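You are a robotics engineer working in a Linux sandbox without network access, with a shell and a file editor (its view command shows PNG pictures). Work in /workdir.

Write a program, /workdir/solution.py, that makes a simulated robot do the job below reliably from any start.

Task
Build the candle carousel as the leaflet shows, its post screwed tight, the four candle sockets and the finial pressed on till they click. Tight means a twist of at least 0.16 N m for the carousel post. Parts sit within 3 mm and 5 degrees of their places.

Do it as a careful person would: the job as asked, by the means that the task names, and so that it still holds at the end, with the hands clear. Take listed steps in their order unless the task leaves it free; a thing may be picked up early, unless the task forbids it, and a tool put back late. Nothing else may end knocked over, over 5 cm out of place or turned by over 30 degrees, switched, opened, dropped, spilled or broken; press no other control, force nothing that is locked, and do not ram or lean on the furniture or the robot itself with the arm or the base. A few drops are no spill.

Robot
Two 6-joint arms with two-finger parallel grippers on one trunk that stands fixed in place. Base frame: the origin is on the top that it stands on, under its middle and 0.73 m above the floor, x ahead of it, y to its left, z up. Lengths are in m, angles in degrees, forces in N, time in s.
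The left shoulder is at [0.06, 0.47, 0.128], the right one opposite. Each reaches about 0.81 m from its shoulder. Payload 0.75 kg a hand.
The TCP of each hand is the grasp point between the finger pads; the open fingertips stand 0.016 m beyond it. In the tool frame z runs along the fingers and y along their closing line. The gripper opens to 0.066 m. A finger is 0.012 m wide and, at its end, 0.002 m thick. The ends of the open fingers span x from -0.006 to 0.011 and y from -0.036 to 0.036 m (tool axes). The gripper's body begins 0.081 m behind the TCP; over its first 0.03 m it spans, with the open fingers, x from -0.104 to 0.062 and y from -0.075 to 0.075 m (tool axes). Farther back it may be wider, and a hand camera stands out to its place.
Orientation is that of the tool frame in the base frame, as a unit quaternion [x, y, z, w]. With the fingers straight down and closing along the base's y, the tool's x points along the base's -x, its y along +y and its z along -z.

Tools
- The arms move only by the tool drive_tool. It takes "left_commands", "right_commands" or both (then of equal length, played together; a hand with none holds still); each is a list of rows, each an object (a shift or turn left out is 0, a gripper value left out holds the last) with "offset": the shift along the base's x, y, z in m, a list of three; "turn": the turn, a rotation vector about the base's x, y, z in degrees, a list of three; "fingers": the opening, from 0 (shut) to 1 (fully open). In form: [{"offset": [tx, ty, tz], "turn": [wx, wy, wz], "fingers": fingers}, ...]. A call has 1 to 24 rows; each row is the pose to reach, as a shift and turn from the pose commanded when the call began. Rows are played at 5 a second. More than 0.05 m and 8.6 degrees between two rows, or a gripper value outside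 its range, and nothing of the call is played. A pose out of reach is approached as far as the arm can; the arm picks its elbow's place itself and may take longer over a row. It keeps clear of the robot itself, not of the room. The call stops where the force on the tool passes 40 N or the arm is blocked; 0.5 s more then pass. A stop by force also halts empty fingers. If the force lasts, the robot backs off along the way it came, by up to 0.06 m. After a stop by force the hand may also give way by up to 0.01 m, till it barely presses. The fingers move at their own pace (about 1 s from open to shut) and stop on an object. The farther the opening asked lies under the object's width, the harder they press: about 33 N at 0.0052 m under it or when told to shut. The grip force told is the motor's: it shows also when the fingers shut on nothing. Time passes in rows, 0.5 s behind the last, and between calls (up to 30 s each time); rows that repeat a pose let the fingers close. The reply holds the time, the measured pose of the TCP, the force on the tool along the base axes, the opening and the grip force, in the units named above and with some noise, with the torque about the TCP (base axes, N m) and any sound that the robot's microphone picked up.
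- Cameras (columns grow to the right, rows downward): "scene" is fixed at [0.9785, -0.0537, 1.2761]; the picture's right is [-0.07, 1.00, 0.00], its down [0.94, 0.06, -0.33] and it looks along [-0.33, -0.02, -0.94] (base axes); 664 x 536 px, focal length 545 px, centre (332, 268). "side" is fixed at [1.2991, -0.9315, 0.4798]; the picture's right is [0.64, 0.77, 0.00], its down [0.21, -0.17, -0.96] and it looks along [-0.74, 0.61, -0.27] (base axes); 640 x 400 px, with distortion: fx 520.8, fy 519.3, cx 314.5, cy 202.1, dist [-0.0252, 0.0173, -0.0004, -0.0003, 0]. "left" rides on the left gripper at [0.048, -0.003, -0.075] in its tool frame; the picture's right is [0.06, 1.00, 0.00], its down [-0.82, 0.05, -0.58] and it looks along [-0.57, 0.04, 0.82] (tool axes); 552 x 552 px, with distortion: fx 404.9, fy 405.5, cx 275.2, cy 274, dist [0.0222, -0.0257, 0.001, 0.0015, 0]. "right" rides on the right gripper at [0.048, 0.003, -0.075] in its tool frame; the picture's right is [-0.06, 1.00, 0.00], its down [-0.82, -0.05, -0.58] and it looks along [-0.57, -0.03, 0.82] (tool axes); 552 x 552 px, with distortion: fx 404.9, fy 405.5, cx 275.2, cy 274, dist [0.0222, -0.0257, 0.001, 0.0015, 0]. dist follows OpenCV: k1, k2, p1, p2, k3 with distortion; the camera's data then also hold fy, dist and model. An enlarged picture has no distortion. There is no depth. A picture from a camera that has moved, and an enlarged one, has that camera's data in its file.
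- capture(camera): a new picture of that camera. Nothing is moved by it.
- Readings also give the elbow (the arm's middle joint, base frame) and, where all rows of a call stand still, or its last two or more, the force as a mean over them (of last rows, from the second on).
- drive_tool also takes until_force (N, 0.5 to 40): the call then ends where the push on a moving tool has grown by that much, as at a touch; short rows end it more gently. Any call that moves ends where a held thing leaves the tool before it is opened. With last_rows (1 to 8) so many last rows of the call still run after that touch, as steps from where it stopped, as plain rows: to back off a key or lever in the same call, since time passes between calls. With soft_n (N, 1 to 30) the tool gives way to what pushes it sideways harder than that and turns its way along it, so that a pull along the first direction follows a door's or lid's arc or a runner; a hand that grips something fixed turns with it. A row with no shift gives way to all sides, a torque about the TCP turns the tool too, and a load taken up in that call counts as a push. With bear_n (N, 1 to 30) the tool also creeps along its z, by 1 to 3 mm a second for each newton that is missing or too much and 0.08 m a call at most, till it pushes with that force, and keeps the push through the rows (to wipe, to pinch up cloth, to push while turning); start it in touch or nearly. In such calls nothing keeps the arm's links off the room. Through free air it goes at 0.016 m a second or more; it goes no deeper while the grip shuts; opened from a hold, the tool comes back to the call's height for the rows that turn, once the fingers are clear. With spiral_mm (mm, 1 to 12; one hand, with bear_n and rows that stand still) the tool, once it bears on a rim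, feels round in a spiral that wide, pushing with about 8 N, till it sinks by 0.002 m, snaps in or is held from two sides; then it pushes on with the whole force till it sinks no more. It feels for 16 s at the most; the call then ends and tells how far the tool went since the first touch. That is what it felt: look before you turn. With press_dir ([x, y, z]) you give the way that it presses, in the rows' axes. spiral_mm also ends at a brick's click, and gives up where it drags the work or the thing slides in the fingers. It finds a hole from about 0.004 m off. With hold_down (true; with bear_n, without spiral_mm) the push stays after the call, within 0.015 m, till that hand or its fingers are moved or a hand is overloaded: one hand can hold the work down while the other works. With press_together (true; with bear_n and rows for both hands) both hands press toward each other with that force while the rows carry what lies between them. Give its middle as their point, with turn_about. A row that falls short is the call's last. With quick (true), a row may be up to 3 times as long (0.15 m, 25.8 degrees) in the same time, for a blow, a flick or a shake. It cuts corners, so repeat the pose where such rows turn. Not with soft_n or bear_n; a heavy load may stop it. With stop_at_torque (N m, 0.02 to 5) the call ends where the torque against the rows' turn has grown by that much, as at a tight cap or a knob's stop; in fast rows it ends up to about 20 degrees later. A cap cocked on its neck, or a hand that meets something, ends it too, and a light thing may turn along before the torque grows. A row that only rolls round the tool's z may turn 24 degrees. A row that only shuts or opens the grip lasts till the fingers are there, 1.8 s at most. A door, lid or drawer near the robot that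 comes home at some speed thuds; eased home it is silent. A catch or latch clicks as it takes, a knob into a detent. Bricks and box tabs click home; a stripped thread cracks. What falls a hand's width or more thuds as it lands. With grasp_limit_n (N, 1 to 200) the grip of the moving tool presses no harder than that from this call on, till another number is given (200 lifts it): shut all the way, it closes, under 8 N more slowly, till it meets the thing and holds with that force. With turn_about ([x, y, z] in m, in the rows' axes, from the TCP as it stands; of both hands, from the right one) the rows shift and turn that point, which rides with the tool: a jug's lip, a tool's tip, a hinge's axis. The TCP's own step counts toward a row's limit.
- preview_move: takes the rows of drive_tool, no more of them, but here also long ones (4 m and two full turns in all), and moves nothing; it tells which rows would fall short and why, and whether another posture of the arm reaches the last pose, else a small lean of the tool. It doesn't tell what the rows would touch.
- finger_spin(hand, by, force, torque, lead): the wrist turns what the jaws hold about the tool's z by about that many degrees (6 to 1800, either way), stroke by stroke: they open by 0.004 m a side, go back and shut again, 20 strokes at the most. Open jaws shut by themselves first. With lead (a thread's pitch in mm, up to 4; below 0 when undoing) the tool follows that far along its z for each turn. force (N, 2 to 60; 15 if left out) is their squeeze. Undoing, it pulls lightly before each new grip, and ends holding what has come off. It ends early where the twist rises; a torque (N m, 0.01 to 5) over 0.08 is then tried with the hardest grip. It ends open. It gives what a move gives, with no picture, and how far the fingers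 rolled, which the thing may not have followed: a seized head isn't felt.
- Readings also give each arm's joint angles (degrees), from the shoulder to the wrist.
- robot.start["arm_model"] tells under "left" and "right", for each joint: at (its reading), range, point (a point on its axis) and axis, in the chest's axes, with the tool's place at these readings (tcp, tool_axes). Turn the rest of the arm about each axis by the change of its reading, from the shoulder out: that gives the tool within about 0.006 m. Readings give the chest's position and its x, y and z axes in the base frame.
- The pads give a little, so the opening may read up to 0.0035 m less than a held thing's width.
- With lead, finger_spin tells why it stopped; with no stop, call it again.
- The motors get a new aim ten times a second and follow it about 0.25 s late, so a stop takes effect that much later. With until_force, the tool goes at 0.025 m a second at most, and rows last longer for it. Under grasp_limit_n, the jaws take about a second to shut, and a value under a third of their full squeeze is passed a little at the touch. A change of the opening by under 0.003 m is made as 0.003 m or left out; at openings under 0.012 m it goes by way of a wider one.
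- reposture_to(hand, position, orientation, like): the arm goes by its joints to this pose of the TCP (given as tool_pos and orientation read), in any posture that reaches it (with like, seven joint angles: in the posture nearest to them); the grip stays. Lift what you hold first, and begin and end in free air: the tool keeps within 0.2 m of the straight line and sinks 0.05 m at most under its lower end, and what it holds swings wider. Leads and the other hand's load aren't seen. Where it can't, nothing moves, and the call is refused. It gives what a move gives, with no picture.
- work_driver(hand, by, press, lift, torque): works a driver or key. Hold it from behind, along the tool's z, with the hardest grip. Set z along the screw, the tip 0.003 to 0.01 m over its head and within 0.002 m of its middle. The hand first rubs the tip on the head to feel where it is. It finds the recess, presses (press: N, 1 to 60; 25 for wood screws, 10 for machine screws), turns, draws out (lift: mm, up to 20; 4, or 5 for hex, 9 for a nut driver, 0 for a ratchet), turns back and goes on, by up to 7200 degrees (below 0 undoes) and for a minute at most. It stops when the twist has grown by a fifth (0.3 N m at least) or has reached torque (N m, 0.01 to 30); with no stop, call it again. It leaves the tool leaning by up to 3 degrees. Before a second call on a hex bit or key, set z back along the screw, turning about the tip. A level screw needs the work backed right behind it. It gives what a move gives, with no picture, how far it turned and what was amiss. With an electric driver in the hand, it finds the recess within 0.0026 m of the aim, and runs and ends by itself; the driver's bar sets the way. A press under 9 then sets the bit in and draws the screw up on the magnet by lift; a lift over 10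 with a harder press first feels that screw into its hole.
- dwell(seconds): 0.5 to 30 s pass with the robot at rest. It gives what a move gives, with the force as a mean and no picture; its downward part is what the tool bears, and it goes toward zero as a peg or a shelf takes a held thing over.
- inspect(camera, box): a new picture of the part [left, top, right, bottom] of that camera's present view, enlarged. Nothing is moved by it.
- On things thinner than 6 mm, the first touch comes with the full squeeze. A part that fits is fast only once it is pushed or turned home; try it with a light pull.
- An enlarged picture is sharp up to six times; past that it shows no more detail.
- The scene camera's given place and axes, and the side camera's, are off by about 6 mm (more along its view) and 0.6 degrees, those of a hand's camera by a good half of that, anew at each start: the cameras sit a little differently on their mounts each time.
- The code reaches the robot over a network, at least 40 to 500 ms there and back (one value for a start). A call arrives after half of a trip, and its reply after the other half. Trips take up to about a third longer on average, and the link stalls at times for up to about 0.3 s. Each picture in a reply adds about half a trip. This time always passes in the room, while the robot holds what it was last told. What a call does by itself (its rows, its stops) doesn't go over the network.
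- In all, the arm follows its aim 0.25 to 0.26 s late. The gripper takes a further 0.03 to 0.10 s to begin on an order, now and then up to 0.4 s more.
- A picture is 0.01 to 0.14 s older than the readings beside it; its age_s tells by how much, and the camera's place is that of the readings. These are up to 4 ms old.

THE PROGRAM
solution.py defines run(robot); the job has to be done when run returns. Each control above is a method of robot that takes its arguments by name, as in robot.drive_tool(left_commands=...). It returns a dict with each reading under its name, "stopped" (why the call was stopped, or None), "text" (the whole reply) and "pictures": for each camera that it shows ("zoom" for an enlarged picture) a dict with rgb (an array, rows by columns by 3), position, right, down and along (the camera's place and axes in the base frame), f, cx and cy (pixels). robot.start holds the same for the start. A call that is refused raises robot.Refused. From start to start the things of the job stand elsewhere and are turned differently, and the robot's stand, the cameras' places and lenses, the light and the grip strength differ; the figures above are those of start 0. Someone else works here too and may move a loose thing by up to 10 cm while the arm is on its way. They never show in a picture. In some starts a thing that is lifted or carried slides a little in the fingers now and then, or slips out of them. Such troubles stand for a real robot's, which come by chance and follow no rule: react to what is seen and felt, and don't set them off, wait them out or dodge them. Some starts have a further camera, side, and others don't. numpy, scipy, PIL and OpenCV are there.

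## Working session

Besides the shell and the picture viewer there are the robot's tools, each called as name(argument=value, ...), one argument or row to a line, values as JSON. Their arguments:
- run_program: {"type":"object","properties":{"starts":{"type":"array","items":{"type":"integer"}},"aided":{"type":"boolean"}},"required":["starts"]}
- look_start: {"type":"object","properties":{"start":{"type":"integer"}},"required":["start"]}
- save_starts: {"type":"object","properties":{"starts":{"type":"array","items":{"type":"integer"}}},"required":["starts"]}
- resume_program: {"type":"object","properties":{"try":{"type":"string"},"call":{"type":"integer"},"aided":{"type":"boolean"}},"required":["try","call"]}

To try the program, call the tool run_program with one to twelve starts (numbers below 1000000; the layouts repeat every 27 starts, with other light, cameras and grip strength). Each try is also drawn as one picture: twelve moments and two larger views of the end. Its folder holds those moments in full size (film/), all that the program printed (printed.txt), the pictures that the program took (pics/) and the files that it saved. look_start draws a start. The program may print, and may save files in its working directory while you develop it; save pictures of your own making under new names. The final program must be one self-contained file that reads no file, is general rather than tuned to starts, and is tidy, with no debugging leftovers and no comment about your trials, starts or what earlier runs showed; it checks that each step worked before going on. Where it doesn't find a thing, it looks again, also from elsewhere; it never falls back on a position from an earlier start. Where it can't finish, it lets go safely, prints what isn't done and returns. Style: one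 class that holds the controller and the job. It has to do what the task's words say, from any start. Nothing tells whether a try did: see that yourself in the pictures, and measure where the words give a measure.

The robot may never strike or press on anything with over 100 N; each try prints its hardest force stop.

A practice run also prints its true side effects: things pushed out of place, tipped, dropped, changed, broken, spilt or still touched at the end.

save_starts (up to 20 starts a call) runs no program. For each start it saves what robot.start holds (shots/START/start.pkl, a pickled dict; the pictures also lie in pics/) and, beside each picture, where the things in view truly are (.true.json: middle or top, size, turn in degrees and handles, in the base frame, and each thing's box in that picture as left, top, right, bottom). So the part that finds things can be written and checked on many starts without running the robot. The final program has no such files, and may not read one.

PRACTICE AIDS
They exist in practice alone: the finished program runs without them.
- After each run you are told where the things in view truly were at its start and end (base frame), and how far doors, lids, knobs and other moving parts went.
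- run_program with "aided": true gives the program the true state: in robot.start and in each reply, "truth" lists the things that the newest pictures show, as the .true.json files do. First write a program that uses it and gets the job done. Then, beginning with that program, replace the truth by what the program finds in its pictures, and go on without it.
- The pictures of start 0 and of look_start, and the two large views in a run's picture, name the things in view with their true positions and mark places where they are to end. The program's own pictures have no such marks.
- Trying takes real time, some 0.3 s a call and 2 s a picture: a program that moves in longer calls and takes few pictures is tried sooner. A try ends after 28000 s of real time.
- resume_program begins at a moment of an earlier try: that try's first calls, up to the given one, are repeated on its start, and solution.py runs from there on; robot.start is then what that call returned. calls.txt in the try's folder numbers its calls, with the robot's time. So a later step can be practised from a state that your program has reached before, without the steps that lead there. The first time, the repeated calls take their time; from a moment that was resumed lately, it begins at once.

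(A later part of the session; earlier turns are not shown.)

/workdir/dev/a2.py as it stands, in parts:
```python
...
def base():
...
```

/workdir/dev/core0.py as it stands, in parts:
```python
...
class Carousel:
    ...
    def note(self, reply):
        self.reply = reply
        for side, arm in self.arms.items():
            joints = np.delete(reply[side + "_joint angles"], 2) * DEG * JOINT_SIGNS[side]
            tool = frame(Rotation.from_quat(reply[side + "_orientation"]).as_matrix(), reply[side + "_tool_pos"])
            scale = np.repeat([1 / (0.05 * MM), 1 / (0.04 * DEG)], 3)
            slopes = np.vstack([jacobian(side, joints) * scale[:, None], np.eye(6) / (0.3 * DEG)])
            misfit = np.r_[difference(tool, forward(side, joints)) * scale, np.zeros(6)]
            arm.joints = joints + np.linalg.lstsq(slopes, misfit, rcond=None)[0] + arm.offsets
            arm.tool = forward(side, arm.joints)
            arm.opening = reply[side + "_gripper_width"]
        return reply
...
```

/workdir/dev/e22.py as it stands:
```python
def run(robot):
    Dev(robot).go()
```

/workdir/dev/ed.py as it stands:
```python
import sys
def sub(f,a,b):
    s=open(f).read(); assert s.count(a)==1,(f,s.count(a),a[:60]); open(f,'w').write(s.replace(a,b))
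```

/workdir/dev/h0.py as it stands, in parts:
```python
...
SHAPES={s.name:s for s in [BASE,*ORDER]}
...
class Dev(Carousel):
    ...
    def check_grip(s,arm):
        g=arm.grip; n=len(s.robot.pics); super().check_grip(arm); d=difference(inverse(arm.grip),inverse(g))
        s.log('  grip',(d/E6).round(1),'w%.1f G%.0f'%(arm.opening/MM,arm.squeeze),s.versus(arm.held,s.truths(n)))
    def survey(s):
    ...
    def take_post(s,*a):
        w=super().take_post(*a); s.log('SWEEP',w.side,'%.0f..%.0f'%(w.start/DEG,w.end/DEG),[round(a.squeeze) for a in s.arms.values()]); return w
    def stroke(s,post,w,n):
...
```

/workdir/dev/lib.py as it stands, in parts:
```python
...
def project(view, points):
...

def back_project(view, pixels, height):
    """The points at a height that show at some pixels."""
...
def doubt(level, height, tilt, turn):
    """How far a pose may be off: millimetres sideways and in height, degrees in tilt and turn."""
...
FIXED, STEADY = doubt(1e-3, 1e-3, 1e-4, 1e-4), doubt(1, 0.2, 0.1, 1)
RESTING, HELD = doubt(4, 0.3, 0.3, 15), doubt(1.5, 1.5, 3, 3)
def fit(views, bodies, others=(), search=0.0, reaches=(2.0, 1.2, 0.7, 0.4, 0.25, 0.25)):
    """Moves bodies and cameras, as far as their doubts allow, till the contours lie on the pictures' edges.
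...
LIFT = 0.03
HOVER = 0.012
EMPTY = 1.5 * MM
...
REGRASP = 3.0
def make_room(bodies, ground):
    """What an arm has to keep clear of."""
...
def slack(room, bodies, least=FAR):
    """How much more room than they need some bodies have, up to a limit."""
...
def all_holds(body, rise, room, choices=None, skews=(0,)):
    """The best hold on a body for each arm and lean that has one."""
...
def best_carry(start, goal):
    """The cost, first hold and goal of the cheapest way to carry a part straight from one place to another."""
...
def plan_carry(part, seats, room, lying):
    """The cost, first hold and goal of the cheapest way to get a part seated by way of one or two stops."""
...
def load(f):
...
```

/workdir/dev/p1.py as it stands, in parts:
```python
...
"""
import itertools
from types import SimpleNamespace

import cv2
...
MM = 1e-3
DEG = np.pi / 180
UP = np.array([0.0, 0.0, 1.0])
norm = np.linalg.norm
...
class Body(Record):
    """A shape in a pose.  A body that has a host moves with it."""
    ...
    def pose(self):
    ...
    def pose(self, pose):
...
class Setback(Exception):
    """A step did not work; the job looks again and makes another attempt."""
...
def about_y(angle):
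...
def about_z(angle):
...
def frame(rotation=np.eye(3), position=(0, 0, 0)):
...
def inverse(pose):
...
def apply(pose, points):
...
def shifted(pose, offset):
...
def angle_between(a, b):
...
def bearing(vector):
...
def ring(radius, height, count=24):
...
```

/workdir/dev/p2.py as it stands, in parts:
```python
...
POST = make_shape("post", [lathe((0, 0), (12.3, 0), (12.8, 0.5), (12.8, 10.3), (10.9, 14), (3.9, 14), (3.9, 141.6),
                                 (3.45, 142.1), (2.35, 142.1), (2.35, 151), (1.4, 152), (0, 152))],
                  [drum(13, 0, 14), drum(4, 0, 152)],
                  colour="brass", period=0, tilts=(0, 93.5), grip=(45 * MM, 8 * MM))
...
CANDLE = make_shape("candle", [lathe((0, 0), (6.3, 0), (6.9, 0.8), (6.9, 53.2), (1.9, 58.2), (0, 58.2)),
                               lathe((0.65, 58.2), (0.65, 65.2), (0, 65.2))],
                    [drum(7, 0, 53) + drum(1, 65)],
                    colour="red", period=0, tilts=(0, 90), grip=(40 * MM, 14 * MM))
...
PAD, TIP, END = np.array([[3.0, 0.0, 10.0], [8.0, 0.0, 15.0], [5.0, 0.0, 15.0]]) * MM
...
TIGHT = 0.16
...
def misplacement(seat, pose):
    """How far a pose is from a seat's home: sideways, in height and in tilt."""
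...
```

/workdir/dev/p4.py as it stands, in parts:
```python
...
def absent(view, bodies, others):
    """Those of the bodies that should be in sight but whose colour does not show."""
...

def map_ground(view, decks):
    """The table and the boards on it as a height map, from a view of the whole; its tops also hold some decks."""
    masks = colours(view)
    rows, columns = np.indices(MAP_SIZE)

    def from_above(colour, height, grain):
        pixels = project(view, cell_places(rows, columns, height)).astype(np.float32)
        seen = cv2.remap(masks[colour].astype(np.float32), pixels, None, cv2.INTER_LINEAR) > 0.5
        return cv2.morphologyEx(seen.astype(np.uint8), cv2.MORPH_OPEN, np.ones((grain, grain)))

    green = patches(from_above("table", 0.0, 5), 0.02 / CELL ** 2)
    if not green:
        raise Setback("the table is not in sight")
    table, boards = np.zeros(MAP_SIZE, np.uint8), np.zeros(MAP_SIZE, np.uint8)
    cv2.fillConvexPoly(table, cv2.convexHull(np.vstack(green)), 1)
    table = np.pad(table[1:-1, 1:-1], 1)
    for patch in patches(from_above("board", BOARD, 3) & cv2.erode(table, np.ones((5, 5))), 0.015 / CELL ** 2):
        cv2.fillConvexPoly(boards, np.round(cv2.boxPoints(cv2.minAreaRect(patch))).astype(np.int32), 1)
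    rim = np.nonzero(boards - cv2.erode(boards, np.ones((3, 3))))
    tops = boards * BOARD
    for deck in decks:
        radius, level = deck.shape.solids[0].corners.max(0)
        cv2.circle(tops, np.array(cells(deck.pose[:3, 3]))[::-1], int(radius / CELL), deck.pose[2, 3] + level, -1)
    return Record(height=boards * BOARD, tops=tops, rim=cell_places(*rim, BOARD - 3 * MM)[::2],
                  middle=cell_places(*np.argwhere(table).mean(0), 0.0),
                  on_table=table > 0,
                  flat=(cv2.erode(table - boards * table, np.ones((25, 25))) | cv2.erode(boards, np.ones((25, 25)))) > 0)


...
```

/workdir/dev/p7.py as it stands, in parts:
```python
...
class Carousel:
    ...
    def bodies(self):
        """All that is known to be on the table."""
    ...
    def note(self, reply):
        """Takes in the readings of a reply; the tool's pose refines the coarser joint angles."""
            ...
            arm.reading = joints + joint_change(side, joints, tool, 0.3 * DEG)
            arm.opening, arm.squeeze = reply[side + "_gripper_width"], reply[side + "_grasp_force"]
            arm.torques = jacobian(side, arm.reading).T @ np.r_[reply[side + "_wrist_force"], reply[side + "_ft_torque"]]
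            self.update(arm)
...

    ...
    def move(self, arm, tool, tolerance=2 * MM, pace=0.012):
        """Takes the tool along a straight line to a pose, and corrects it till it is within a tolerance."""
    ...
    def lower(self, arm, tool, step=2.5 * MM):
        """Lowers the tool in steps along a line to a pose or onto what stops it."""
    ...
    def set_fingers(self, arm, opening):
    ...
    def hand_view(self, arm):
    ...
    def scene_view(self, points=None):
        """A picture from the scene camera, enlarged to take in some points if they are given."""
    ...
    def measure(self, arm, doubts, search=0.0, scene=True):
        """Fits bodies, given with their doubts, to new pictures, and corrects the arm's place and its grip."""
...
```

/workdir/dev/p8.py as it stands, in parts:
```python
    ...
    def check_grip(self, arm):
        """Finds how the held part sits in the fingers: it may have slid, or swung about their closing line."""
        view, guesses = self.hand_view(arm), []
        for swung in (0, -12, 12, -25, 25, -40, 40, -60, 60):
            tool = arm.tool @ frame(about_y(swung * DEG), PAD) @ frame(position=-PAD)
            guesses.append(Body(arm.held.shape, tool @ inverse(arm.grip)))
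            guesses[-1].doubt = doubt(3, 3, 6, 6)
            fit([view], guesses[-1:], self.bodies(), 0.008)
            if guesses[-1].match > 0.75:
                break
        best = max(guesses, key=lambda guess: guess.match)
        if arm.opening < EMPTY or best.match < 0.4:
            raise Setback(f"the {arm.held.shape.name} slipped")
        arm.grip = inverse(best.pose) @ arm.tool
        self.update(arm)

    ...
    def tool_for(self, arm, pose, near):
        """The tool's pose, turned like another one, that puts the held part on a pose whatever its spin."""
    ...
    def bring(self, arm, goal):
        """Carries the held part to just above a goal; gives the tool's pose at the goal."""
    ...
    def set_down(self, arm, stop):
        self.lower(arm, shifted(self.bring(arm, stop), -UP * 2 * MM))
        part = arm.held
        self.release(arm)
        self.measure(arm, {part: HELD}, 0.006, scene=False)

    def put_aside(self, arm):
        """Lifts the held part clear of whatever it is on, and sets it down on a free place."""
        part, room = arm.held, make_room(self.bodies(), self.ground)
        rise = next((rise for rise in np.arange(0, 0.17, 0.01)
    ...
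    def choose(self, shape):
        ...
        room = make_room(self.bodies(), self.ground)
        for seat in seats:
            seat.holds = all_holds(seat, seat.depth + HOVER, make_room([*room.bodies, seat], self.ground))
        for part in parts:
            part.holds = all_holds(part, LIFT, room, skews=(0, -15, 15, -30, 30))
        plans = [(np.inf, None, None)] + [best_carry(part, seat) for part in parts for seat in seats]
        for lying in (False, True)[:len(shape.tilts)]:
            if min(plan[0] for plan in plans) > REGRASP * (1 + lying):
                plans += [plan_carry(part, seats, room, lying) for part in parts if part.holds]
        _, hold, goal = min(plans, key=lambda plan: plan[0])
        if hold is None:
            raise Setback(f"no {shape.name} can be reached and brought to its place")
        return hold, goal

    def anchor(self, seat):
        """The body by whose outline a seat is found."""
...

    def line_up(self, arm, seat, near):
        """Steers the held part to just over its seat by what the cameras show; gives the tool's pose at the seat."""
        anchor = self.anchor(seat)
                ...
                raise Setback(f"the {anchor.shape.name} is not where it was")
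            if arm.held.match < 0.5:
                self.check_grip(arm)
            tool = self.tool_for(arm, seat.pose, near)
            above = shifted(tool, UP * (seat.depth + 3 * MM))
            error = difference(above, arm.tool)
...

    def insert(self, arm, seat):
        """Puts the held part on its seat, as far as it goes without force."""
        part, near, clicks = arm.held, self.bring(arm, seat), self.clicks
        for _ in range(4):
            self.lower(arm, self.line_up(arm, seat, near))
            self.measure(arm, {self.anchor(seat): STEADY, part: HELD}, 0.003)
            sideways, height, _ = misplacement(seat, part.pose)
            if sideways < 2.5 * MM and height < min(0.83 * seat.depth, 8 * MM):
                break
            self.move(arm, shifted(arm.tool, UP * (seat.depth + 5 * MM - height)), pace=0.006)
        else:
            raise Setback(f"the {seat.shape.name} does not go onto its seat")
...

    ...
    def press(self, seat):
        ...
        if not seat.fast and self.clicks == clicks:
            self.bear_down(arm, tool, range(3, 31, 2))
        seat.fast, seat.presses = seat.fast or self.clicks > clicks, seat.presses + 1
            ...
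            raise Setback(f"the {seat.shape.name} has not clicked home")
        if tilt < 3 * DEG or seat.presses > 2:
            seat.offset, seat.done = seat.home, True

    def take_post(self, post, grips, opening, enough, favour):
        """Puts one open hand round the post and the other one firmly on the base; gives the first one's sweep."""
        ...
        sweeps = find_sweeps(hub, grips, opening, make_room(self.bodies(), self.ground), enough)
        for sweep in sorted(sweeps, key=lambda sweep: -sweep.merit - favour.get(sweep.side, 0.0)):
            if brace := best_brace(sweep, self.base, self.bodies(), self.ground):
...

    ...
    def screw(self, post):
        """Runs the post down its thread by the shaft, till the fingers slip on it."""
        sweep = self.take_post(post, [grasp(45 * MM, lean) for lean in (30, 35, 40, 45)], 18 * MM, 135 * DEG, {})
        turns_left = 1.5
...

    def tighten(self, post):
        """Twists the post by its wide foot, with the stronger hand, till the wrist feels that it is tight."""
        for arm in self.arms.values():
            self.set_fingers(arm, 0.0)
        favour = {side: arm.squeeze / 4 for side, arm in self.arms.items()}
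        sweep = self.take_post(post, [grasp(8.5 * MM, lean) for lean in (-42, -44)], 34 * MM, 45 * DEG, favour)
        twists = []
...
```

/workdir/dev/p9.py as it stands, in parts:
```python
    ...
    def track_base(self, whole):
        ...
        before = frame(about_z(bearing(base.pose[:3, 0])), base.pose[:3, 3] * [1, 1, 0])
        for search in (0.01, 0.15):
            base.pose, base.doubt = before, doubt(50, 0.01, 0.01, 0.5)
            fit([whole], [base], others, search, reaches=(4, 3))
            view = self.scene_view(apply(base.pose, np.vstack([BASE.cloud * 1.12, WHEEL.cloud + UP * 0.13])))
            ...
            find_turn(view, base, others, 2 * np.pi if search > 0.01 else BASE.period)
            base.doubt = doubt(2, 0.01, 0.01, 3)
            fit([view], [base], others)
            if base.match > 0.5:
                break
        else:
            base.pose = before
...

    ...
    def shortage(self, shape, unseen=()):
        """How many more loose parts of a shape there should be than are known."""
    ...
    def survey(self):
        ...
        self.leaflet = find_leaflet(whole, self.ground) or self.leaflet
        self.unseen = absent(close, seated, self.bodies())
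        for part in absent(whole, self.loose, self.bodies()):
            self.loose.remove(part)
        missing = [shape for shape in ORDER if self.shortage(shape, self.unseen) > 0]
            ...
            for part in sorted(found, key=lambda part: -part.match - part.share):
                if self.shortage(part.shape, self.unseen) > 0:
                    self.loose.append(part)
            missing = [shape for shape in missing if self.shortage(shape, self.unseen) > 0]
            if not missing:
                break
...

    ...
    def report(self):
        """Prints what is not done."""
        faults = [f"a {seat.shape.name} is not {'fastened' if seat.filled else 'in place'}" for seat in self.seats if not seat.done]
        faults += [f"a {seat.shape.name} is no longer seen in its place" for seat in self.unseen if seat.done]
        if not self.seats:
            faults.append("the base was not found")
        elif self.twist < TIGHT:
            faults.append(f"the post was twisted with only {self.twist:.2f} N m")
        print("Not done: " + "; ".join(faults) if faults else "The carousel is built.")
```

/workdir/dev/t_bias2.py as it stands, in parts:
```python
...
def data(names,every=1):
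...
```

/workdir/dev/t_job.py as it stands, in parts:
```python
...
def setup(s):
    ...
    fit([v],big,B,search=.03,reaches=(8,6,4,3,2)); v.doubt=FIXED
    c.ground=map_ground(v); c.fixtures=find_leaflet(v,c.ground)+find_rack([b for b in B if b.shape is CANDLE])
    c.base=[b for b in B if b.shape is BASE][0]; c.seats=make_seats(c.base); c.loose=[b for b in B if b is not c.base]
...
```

```bash
cd /workdir/dev; python - <<'E'
from ed import sub
sub('p8.py','''        view, guesses = self.hand_view(arm), []
        for swung in (0, -12, 12, -25, 25, -40, 40, -60, 60):
            tool = arm.tool @ frame(about_y(swung * DEG), PAD) @ frame(position=-PAD)
            guesses.append(Body(arm.held.shape, tool @ inverse(arm.grip)))
            guesses[-1].doubt = doubt(3, 3, 6, 6)
            fit([view], guesses[-1:], self.bodies(), 0.008)
            if guesses[-1].match > 0.75:
                break
        best = max(guesses, key=lambda guess: guess.match)
        if arm.opening < EMPTY or best.match < 0.4:
            raise Setback(f"the {arm.held.shape.name} slipped")
        arm.grip = inverse(best.pose) @ arm.tool
''','''        part = arm.held
        around = np.vstack([apply(part.pose, part.shape.cloud[::5]) + offset for offset in ring(0.015, 0.0, 4)])
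        found = find_held(self.hand_view(arm), self.scene_view(around), part, arm.tool, self.bodies())
        if arm.opening < EMPTY or found.match < 0.4:
            raise Setback(f"the {part.shape.name} slipped")
        arm.grip = inverse(found.pose) @ arm.tool
''')
sub('p4.py','''def map_ground(view, decks):''','''def find_held(close, far, part, tool, others):
    """A held part as a hand's view and the scene's show it, after trying ever wider swings about the pads."""
    eye, guesses = far.pose, []
    for swung in (0, -12, 12, -25, 25, -40, 40, -60, 60):
        turn = tool @ frame(about_y(swung * DEG), PAD) @ frame(position=-PAD) @ inverse(tool)
        guess = Body(part.shape, turn @ part.pose, swung=swung)
        guess.doubt, far.doubt, far.pose = doubt(3, 3, 6, 6), doubt(0.8, 0.8, 1e-4, 1e-4), eye
        fit([close, far], [guess], others, 0.008)
        guesses.append(guess)
        if guess.match > 0.7:
            break
    return max(guesses, key=lambda guess: guess.match - 0.04 * abs(guess.swung) ** 0.25)


def map_ground(view, decks):''')
sub('p8.py','''        for seat in seats:
            seat.holds = all_holds(seat, seat.depth + HOVER, make_room([*room.bodies, seat], self.ground))
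        for part in parts:
            part.holds = all_holds(part, LIFT, room, skews=(0, -15, 15, -30, 30))
        plans = [(np.inf, None, None)] + [best_carry(part, seat) for part in parts for seat in seats]
        for lying in (False, True)[:len(shape.tilts)]:
            if min(plan[0] for plan in plans) > REGRASP * (1 + lying):
                plans += [plan_carry(part, seats, room, lying) for part in parts if part.holds]
''','''        for seat in seats:
            way = [seat, Body(shape, shifted(seat.pose, UP * seat.depth))]
            seat.blockers = {part for part in self.loose if slack(make_room([part], self.ground), way) < 1 * MM}
            rest = [body for body in room.bodies if body not in seat.blockers]
            seat.holds = all_holds(seat, seat.depth + HOVER, make_room([*rest, seat], self.ground))
        for part in parts:
            part.holds = all_holds(part, LIFT, room, skews=(0, -15, 15, -30, 30))
            part.goals = [seat for seat in seats if seat.blockers <= {part}]
        plans = [(np.inf, None, None)] + [best_carry(part, seat) for part in parts for seat in part.goals]
        for lying in (False, True)[:len(shape.tilts)]:
            if min(plan[0] for plan in plans) > REGRASP * (1 + lying):
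                plans += [plan_carry(part, part.goals, room, lying) for part in parts if part.holds and part.goals]
''')
sub('p8.py','''    def line_up(self, arm, seat, near):
        """Steers the held part to just over its seat by what the cameras show; gives the tool's pose at the seat."""''',
'''    def line_up(self, arm, seat, near, aside):
        """Steers the held part to just over its seat by what the cameras show; gives the tool's pose at the seat."""''')
sub('p8.py','''            if arm.held.match < 0.5:
                self.check_grip(arm)
            tool = self.tool_for(arm, seat.pose, near)
''','''            if arm.held.match < 0.58:
                self.check_grip(arm)
            tool = self.tool_for(arm, shifted(seat.pose, aside), near)
''')
sub('p8.py','''        """Puts the held part on its seat, as far as it goes without force."""
        part, near, clicks = arm.held, self.bring(arm, seat), self.clicks
        for _ in range(4):
            self.lower(arm, self.line_up(arm, seat, near))
            self.measure(arm, {self.anchor(seat): STEADY, part: HELD}, 0.003)
            sideways, height, _ = misplacement(seat, part.pose)
            if sideways < 2.5 * MM and height < min(0.83 * seat.depth, 8 * MM):
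                break
            self.move(arm, shifted(arm.tool, UP * (seat.depth + 5 * MM - height)), pace=0.006)
''','''        """Puts the held part on its seat, as far as it goes without force; where it catches, the aim is varied."""
        part, near, clicks = arm.held, self.bring(arm, seat), self.clicks
        sight = about_z(bearing(seat.pose[:3, 3] - (near @ arm.mount)[:3, 3]))
        for ahead, across in ((0, 0), (1.4, 0), (-1.4, 0), (0, 1.2), (0, -1.2), (2.8, 0), (-2.8, 0)):
            tool = self.line_up(arm, seat, near, sight @ (ahead, across, 0) * MM)
            self.lower(arm, tool)
            short = arm.tool[2, 3] - tool[2, 3]
            self.measure(arm, {self.anchor(seat): STEADY, part: HELD}, 0.003)
            sideways, height, _ = misplacement(seat, part.pose)
            if sideways < 3 * MM and max(height, short) < min(0.83 * seat.depth, 7 * MM):
                break
            self.move(arm, shifted(arm.tool, UP * (seat.depth + 5 * MM - height)), pace=0.006)
''')
sub('p8.py','range(3, 31, 2))','range(3, min(21 + 4 * seat.presses, 31), 2))')
sub('p8.py','seat.presses > 2:','seat.presses > 4:')
sub('p8.py','opening, enough, favour):','opening, enough):')
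sub('p8.py','key=lambda sweep: -sweep.merit - favour.get(sweep.side, 0.0)):','key=lambda sweep: -sweep.merit):')
sub('p8.py','135 * DEG, {})','135 * DEG)')
sub('p8.py','''        """Twists the post by its wide foot, with the stronger hand, till the wrist feels that it is tight."""
        for arm in self.arms.values():
            self.set_fingers(arm, 0.0)
        favour = {side: arm.squeeze / 4 for side, arm in self.arms.items()}
''','''        """Twists the post by its wide foot till the wrist feels that it is tight."""
''')
sub('p8.py','45 * DEG, favour)','45 * DEG)')
sub('p7.py','''arm.opening, arm.squeeze = reply[side + "_gripper_width"], reply[side + "_grasp_force"]''','''arm.opening = reply[side + "_gripper_width"]''')
sub('h0.py',"'w%.1f G%.0f'%(arm.opening/MM,arm.squeeze)","'w%.1f G%.0f m%.2f'%(arm.opening/MM,s.robot.last[arm.side+'_grasp_force'],arm.held.match)")
sub('h0.py',",[round(a.squeeze) for a in s.arms.values()])",")")
sub('p8.py','''        arm.grip = inverse(found.pose) @ arm.tool
''','''        arm.grip, part.match = inverse(found.pose) @ arm.tool, found.match
''')
# survey
sub('p9.py','''        for search in (0.01, 0.15):
            base.pose, base.doubt = before, doubt(50, 0.01, 0.01, 0.5)
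''','''        height = 0.01 if self.calibrated else 20
        for search in (0.01, 0.15):
            base.pose, base.doubt = before, doubt(50, height, 0.01, 0.5)
''')
sub('p9.py','''            base.doubt = doubt(2, 0.01, 0.01, 3)
            fit([view], [base], others)
            if base.match > 0.5:
                break
''','''            base.doubt = doubt(2 + height, height, 0.01, 3)
            fit([view], [base], others)
            if base.match > 0.5:
                base.pose = frame(base.pose[:3, :3], back_project(view, project(view, base.pose[:3, 3]), 0.0))
                break
''')
sub('p9.py','''                if self.shortage(part.shape, self.unseen) > 0:
                    self.loose.append(part)
            missing = [shape for shape in missing if self.shortage(shape, self.unseen) > 0]
''','''                if self.shortage(part.shape, self.unseen if part.match > 0.65 else doubtful) > 0:
                    self.loose.append(part)
            missing = [shape for shape in missing if self.shortage(shape, doubtful) > 0]
''')
sub('p9.py','''        self.unseen = absent(close, seated, self.bodies())
''','''        self.unseen = absent(close, seated, self.bodies())
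        doubtful = [seat for seat in self.unseen if not seat.done]
''')
sub('p9.py','''        faults = [f"a {seat.shape.name} is not {'fastened' if seat.filled else 'in place'}" for seat in self.seats if not seat.done]
        faults += [f"a {seat.shape.name} is no longer seen in its place" for seat in self.unseen if seat.done]
        if not self.seats:
            faults.append("the base was not found")
        elif self.twist < TIGHT:
            faults.append(f"the post was twisted with only {self.twist:.2f} N m")
        print("Not done: " + "; ".join(faults) if faults else "The carousel is built.")
''','''        faults = [] if self.seats else ["base not found"]
        for seat in self.seats:
            if not seat.done:
                faults.append(f"{seat.shape.name} not {'fastened' if seat.filled else 'in place'}")
            elif seat in self.unseen:
                faults.append(f"{seat.shape.name} no longer seen in its place")
            elif seat.shape is POST and self.twist < TIGHT:
                faults.append(f"post not known to be tight, as the wrist felt only {self.twist:.2f} N m")
        listed = "; ".join(f"{count} x {fault}" for fault, count in Counter(faults).items())
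        print(f"Not done: {listed}." if faults else "The carousel is built.")
''')
sub('p1.py','''import itertools
''','''import itertools
from collections import Counter
''')
E
./mk e22.py; cat > t_held.py <<'E'
import sys,glob,collections
from t_bias2 import *
# find_held on line-up pictures, from perturbed grips
rng=np.random.default_rng(1)
D=[d for d in data(['post','finial','wheel','turntable','figure','socket','candle']) if d[1]['views'][0].hands]
out=collections.defaultdict(list)
for s,m,b,c in D:
    if len(m['bodies'])<2: continue
    f0,f1=m['views'][0].hands[:2]; tool=frame(f0.pose[:3,:3],(f0.pose[:3,3]+f1.pose[:3,3])/2)
    loc=apply(inverse(b.pose),apply(tool,PAD))
    if norm(loc[:2])>.004 or norm(f0.pose[:3,3]-f1.pose[:3,3])>b.shape.grip[1]+.001: continue
    if rng.random()>float(sys.argv[1]): continue
    sh=SHAPES[b.shape.name]; z=.0295 if sh is CANDLE else sh.height/2
    P=frame(b.pose[:3,:3],c-b.pose[:3,2]*z)
    for v in m['views']: v.image=v.image.astype(np.float32); v.doubt=FIXED
    e0=m['views'][1].pose
    for name,sw,sl in (('same',0,0),('slid',0,rng.choice([-6,6])),('swung',rng.choice([-1,1])*rng.uniform(6,30),rng.uniform(-3,3))):
        turn=tool@frame(about_y(sw*DEG),PAD)@frame(position=-PAD)@inverse(tool)
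        m['views'][1].pose=e0; t=time.time()
        g=find_held(*m['views'],Body(sh,turn@shifted(P,P[:3,2]*sl*MM)),tool,m['others']+m['bodies'][:-1])
        r=[norm(apply(g.pose,UP*z)-c)/MM,angle_between(g.pose[:3,2],P[:3,2])/DEG,g.match,time.time()-t]; out[sh.name,name].append(r)
        if r[0]>2.5 or r[1]>4: print(s,sh.name,name,round(sw),sl,np.round(r,2))
for k in sorted(out): a=np.array(out[k]); print(k,len(a),'mean',a.mean(0).round(2),'max',a.max(0).round(1),'minmatch',a[:,2].min().round(2))
E
python t_held.py .3
```

```text
0 turntable same 0 0 [3.7  0.04 0.65 1.49]
0 turntable slid 0 6 [3.71 0.03 0.64 1.03]
0 turntable swung 17 -2.6259025251007464 [3.45 2.43 0.4  1.04]
0 figure same 0 0 [2.54 0.05 0.76 0.48]
0 figure slid 0 6 [2.56 0.05 0.76 0.07]
0 figure swung -21 1.319456301052158 [2.55 0.05 0.75 0.22]
1 turntable swung 19 -2.1057118597757247 [4.41 3.86 0.52 1.  ]
1 candle same 0 0 [2.69 3.6  0.86 0.53]
1 candle slid 0 -6 [2.74 0.37 0.69 0.52]
1 candle swung 6 -1.178946440402936 [2.76 3.65 0.86 0.11]
1 candle same 0 0 [1.23 6.25 0.76 0.53]
1 candle slid 0 -6 [1.04 5.9  0.78 0.11]
1 candle swung 21 1.8362142451627417 [0.72 4.3  0.71 0.23]
1 candle same 0 0 [0.55 4.13 0.89 0.45]
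1 candle swung -11 0.2218324774307554 [0.53 4.13 0.89 0.06]
3 post swung -14 2.2466472086548386 [2.59 2.32 0.74 0.18]
3 turntable swung -8 0.7905131532165508 [4.3  1.78 0.6  0.99]
3 candle swung -11 -2.173063344908202 [3.31 3.34 0.71 0.06]
8 post swung -17 0.7939979188914892 [2.63 2.49 0.72 0.21]
8 turntable swung -19 -0.4340936927133061 [4.73 3.03 0.51 1.07]
8 turntable same 0 0 [2.72 0.27 0.7  1.43]
8 turntable swung 23 1.9982104667461549 [2.65 0.36 0.71 0.44]
8 candle slid 0 -6 [6.29 4.59 0.61 0.62]
8 candle swung -15 -2.176860266656331 [3.93 0.79 0.82 0.16]
8 candle same 0 0 [3.35 0.6  0.76 0.22]
8 candle slid 0 -6 [5.88 4.27 0.59 0.67]
8 candle swung 19 -0.46090803438215344 [3.81 0.32 0.78 0.2 ]
8 candle slid 0 -6 [ 5.33 21.88  0.66  0.66]
8 candle swung -28 -2.0564886689173765 [3.24 1.32 0.76 0.26]
8 candle same 0 0 [3.01 1.2  0.75 0.23]
8 candle slid 0 -6 [3.45 0.7  0.76 0.05]
8 candle slid 0 -6 [5.47 3.13 0.59 0.63]
8 candle slid 0 -6 [5.22 4.13 0.63 0.62]
8 candle swung -17 2.350112423801498 [3.54 0.16 0.79 0.14]
8 candle slid 0 -6 [9.37 7.43 0.57 0.46]
8 candle swung 22 -0.4703786556779783 [2.73 0.09 0.72 0.22]
9 candle swung -8 0.8983972545794376 [1.3  5.42 0.69 0.45]
9 figure slid 0 6 [ 1.48  7.21  0.6  28.26]
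9 figure swung -24 -2.0494920688213325 [ 2.84 13.09  0.58  0.72]
('candle', 'same') 45 mean [1.26 1.6  0.84 0.42] max [3.3 6.3 1.  0.5] minmatch 0.75
('candle', 'slid') 45 mean [1.88 2.31 0.8  0.14] max [ 9.4 21.9  1.   0.7] minmatch 0.57
('candle', 'swung') 45 mean [1.53 1.85 0.81 0.19] max [3.9 5.4 1.  0.6] minmatch 0.61
('figure', 'same') 18 mean [ 1.41  0.27  0.79 24.75] max [  2.5   1.    0.8 437.8] minmatch 0.69
('figure', 'slid') 18 mean [1.45 0.72 0.78 1.65] max [ 2.6  7.2  0.8 28.3] minmatch 0.6
('figure', 'swung') 18 mean [1.53 1.02 0.78 0.21] max [ 2.8 13.1  0.8  0.7] minmatch 0.58
('finial', 'same') 4 mean [0.78 0.07 0.88 0.47] max [0.9 0.2 0.9 0.5] minmatch 0.85
('finial', 'slid') 4 mean [0.77 0.06 0.88 0.06] max [0.9 0.2 0.9 0.1] minmatch 0.85
('finial', 'swung') 4 mean [0.78 0.13 0.88 0.13] max [1.  0.1 0.9 0.2] minmatch 0.84
('post', 'same') 5 mean [0.97 0.29 0.75 0.57] max [1.7 0.8 0.8 1. ] minmatch 0.56
('post', 'slid') 5 mean [1.06 0.27 0.75 0.16] max [2.1 0.7 0.8 0.6] minmatch 0.56
('post', 'swung') 5 mean [1.72 1.15 0.72 0.31] max [2.6 2.5 0.8 0.6] minmatch 0.55
('socket', 'same') 18 mean [0.61 0.03 0.86 0.48] max [1.  0.1 0.9 0.6] minmatch 0.82
('socket', 'slid') 18 mean [0.61 0.03 0.85 0.07] max [0.9 0.1 0.9 0.1] minmatch 0.82
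('socket', 'swung') 18 mean [0.61 0.04 0.86 0.16] max [1.  0.2 0.9 0.4] minmatch 0.82
('turntable', 'same') 10 mean [1.99 0.07 0.69 1.23] max [3.7 0.3 0.8 1.5] minmatch 0.61
('turntable', 'slid') 10 mean [1.92 0.14 0.69 0.74] max [3.7 0.6 0.8 1.1] minmatch 0.61
('turntable', 'swung') 10 mean [2.83 1.26 0.61 0.86] max [4.7 3.9 0.8 1.1] minmatch 0.4
('wheel', 'same') 2 mean [0.55 0.03 0.8  0.61] max [0.6 0.  0.8 0.6] minmatch 0.8
('wheel', 'slid') 2 mean [0.59 0.03 0.8  0.2 ] max [0.6 0.  0.8 0.2] minmatch 0.8
('wheel', 'swung') 2 mean [0.57 0.03 0.8  0.21] max [0.6 0.  0.8 0.2] minmatch 0.8
```

```bash
cd /workdir/dev; python - <<'E'
from ed import sub
sub('p4.py','''    """A held part as a hand's view and the scene's show it, after trying ever wider swings about the pads."""
    eye, guesses = far.pose, []
    for swung in (0, -12, 12, -25, 25, -40, 40, -60, 60):
        turn = tool @ frame(about_y(swung * DEG), PAD) @ frame(position=-PAD) @ inverse(tool)
        guess = Body(part.shape, turn @ part.pose, swung=swung)
''','''    """A held part as a hand's view and the scene's show it, after trying slides and ever wider swings about the pads."""
    eye, guesses = far.pose, []
    for slid, swung in [(0, 0), (-7, 0), (7, 0)] + [(0, way * angle) for angle in (12, 25, 40, 60) for way in (-1, 1)]:
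        turn = tool @ frame(about_y(swung * DEG), PAD) @ frame(position=-PAD) @ inverse(tool)
        guess = Body(part.shape, turn @ part.pose @ frame(position=UP * slid * MM), swung=swung)
''')
E
./mk e22.py; sed -i 's/time.time()/time.process_time()/g' t_held.py; timeout 550 python t_held.py .3 | grep -v "^[0-9]* [a-z]* same" | tail -48
```

```text
0 turntable slid 0 6 [3.69 0.05 0.65 0.88]
0 turntable swung 17 -2.6259025251007464 [3.46 2.43 0.41 0.86]
0 figure slid 0 6 [2.56 0.05 0.76 0.05]
0 figure swung -21 1.319456301052158 [2.55 0.05 0.75 0.25]
1 turntable swung 19 -2.1057118597757247 [4.4  3.84 0.52 0.85]
1 candle slid 0 -6 [2.78 3.67 0.86 0.11]
1 candle swung 6 -1.178946440402936 [2.76 3.65 0.86 0.15]
1 candle slid 0 -6 [1.03 5.88 0.78 0.16]
1 candle swung 21 1.8362142451627417 [0.72 4.29 0.71 0.25]
1 candle swung -11 0.2218324774307554 [0.53 4.13 0.89 0.04]
3 post swung -14 2.2466472086548386 [2.59 2.32 0.74 0.23]
3 turntable swung -8 0.7905131532165508 [4.33 1.79 0.6  0.84]
3 candle swung -11 -2.173063344908202 [3.31 3.34 0.71 0.04]
8 post swung -17 0.7939979188914892 [2.63 2.48 0.71 0.23]
8 turntable swung -19 -0.4340936927133061 [4.73 3.03 0.51 0.93]
8 turntable swung 23 1.9982104667461549 [2.65 0.36 0.71 0.46]
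8 candle swung -15 -2.176860266656331 [3.92 0.78 0.81 0.33]
8 candle swung 19 -0.46090803438215344 [3.81 0.32 0.78 0.21]
8 candle swung -28 -2.0564886689173765 [3.24 1.32 0.76 0.25]
8 candle slid 0 -6 [3.45 0.7  0.76 0.03]
8 candle swung 12 1.285001747210333 [0.51 5.36 0.81 0.06]
8 candle swung -17 2.350112423801498 [3.54 0.16 0.79 0.33]
8 candle swung 22 -0.4703786556779783 [2.73 0.1  0.72 0.22]
9 candle swung -8 0.8983972545794376 [1.3  5.42 0.69 0.42]
9 figure swung -24 -2.0494920688213325 [ 2.84 13.09  0.58  0.64]
('candle', 'same') 45 mean [1.25 1.55 0.84 0.31] max [3.3 4.1 1.  0.5] minmatch 0.72
('candle', 'slid') 45 mean [1.27 1.69 0.83 0.06] max [3.4 5.9 1.  0.3] minmatch 0.7
('candle', 'swung') 45 mean [1.53 1.89 0.81 0.21] max [3.9 5.4 1.  0.5] minmatch 0.61
('figure', 'same') 18 mean [1.41 0.27 0.79 0.36] max [2.5 1.  0.8 0.9] minmatch 0.69
('figure', 'slid') 18 mean [1.41 0.28 0.79 0.09] max [2.6 1.  0.8 0.7] minmatch 0.67
('figure', 'swung') 18 mean [1.54 1.1  0.78 0.22] max [ 2.8 13.1  0.8  0.6] minmatch 0.58
('finial', 'same') 4 mean [0.78 0.07 0.88 0.34] max [0.9 0.2 0.9 0.4] minmatch 0.85
('finial', 'slid') 4 mean [0.77 0.06 0.88 0.04] max [0.9 0.2 0.9 0. ] minmatch 0.85
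('finial', 'swung') 4 mean [0.78 0.13 0.88 0.15] max [1.  0.1 0.9 0.2] minmatch 0.84
('post', 'same') 5 mean [1.04 0.28 0.75 0.42] max [2.1 0.8 0.8 0.8] minmatch 0.56
('post', 'slid') 5 mean [0.98 0.28 0.75 0.13] max [1.7 0.7 0.8 0.5] minmatch 0.57
('post', 'swung') 5 mean [1.72 1.15 0.72 0.31] max [2.6 2.5 0.8 0.5] minmatch 0.56
('socket', 'same') 18 mean [0.61 0.03 0.86 0.34] max [1.  0.1 0.9 0.4] minmatch 0.82
('socket', 'slid') 18 mean [0.61 0.03 0.85 0.05] max [0.9 0.1 0.9 0.1] minmatch 0.82
('socket', 'swung') 18 mean [0.61 0.04 0.86 0.16] max [1.  0.2 0.9 0.3] minmatch 0.82
('turntable', 'same') 10 mean [1.93 0.1  0.7  0.93] max [3.7 0.6 0.8 1.2] minmatch 0.61
('turntable', 'slid') 10 mean [1.9  0.13 0.7  0.63] max [3.7 0.6 0.8 0.9] minmatch 0.61
('turntable', 'swung') 10 mean [2.71 1.24 0.62 0.76] max [4.7 3.8 0.8 0.9] minmatch 0.41
('wheel', 'same') 2 mean [0.55 0.03 0.8  0.44] max [0.6 0.  0.8 0.4] minmatch 0.8
('wheel', 'slid') 2 mean [0.59 0.03 0.8  0.14] max [0.6 0.  0.8 0.1] minmatch 0.8
('wheel', 'swung') 2 mean [0.57 0.03 0.8  0.13] max [0.6 0.  0.8 0.1] minmatch 0.8
```

```bash
cd /workdir/dev; sed -i 's/c.ground=map_ground(v); c.fixtures=find_leaflet(v,c.ground)+find_rack(/c.ground=map_ground(v,[]); c.leaflet=find_leaflet(v,c.ground); c.rack=find_rack(/' t_job.py; (OMP_NUM_THREADS=1 python t_job.py 0 1 2 3 4 5 6 7 8 > /tmp/j1.txt 2>&1 &) ; OMP_NUM_THREADS=1 timeout 570 python t_job.py 9 10 11 12 13 14 15 16 > /tmp/j2.txt 2>&1; cat /tmp/j1.txt /tmp/j2.txt | sed -E 's/ [0-9]s//g' | cut -c1-420
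```

```text
start 0 [464.  68.]
soc r15 | soc r40 | soc r10>stop | soc l10 | soc r100L>stopL | soc l65L | pos r40 | [l 381..246 brace 1.4] | [r 101..56 brace 0.1] | [l 453..408 brace 0.0] | [r -76..-115 brace 0.0] | tur l30 | fig r30 | fig r45 | fig r10>stop | fig l20 | can r20 | can r40 | can r10>stop | can l10 | can r10>stop | can l15 | whe l20 | fin l95L>stopL 11s | fin l45L
start 1 [482.  32.]
soc r10 | soc r30 | soc r30 | soc r60L | pos r30 | [l 380..245 brace 1.5] | [r 107..8 brace 0.7] | [l 110..65 brace 0.0] | [r -76..-121 brace 0.0] | tur l35 | fig r20 | fig r45 | fig r50L | can r15 | can r30 | can r35 | can r10>stop | can l20 | whe l25 | fin l50L
start 2 [471. -50.]
soc r10 | soc r15 | soc r35 | soc r10>stop | soc l15 | pos r25 | [l 362..254 brace 0.6] | [r 127..16 brace 0.3] | [l 122..77 brace 0.0] | [r -56..-101 brace 0.0] | tur l45 | fig r20 | fig r25 | fig r10>stop | fig l25 | can r10 | can r15 | can r45 | can r10>stop | can l15 | whe l40 | fin l90L>stopL 12s | fin l50L
start 3 [487.  49.]
soc r15 | soc r35 | soc r35 | soc r55 | pos r30 | [l None brace None] | [r 102..-0 brace None] | [l None brace None] | [r -78..-123 brace None] | no turntable can be reached and brought to its place
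start 4 [446.  77.]
soc r15 | soc r35 | soc r40 | soc r10>stop | soc l15 | pos r30 | [l 380..245 brace 1.5] | [r 106..34 brace 0.2] | [l 86..41 brace 0.0] | [r -74..-119 brace 0.0] | tur l25 | fig r25 | fig r45 | fig r90L>stopL | fig r60L | can r15 | can r35 | can r35 | can r10>stop | can l20 | whe l15 | fin l45L
start 5 [473. -17.]
soc r10 | soc r10 | soc r35 | soc r35 | pos r25 | [l 373..247 brace 0.8] | [r 114..9 brace 1.4] | [l 475..430 brace 0.0] | [r -63..-108 brace 0.0] | tur l40 | fig r25 | fig r20 | fig r10>stop | fig l30 | can r10 | can r10 | can r40 | can r10>stop | can l15 | whe l30 | fin l50L
start 6 [446. -13.]
soc r10 | soc r15 | soc r25 | soc r35 | pos r25 | [l 375..240 brace 0.9] | [r 119..-16 brace 1.5] | [l 108..63 brace 0.0] | [r -160..-205 brace 0.9] | tur l40 | fig r20 | fig r25 | fig r10>stop | fig l25 | can r10 | can r20 | can r25 | can r10>stop | can l25 | whe l30 | fin l45L
start 7 [455. -20.]
soc r10 | soc r10 | soc r25 | soc r30 | pos r25 | [l 369..243 brace 0.8] | [r 118..-17 brace 1.5] | [l 111..66 brace 0.0] | [r 199..154 brace 0.9] | tur l40 | fig r20 | fig r20 | fig r10>stop | fig l30 | can r10 | can r10 | can r30 | can r45 | whe l30 | fin l45L
start 8 [494.  80.]
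soc r20 | soc r40 | soc r45 | soc r90L>stopL | soc l65L | pos r45 | [l 387..252 brace 1.4] | [r 88..31 brace 0.5] | [l 102..57 brace 0.1] | [r -92..-122 brace 0.0] | tur l30 | fig r30 | fig r45 | fig r10>stop | fig l20 | can r25 | can r40 | can r50 | can r10>stop | can l25 | whe l20 | fin l100L>stopL 10s | fin l50L
```

```bash
cd /workdir/dev; (OMP_NUM_THREADS=1 python -u t_job.py 9 10 11 12 > /tmp/j2.txt 2>&1 &); cat > t_l3.py <<'E'
from t_job import *
import json
for s in range(17):
    c=setup(s); L=c.leaflet[0]; v=L.shape.solids[0].vertices
    t=[t for t in json.load(open(f'shots/{s}/pics/000_scene.true.json'))['things'] if 'leaf' in t['name'] or 'stand' in t['name']]
    print(s,(L.pose[:2,3]*1e3).round(),'turn %.0f'%(bearing(L.pose[:3,0])/DEG),'w %.0f'%(np.ptp(v[:,1])*1e3),'base',(c.base.pose[:2,3]*1e3).round(),[(x['name'],x['centre'],x.get('yaw')) for x in t][:1],flush=True)
E
OMP_NUM_THREADS=1 python t_l3.py
```

```text
0 [279. -52.] turn -0 w 436 base [464.  68.] []
1 [275. -37.] turn 6 w 275 base [482.  32.] []
2 [ 292. -118.] turn -2 w 392 base [471. -50.] []
3 [273. 148.] turn -1 w 434 base [487.  49.] []
4 [284. -24.] turn -3 w 436 base [446.  77.] []
5 [261. -58.] turn -0 w 433 base [473. -17.] []Traceback (most recent call last):
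  File "/workdir/dev/t_l3.py", line 4, in <module>
    c=setup(s); L=c.leaflet[0]; v=L.shape.solids[0].vertices
                  ~~~~~~~~~^^^
IndexError: list index out of range
```

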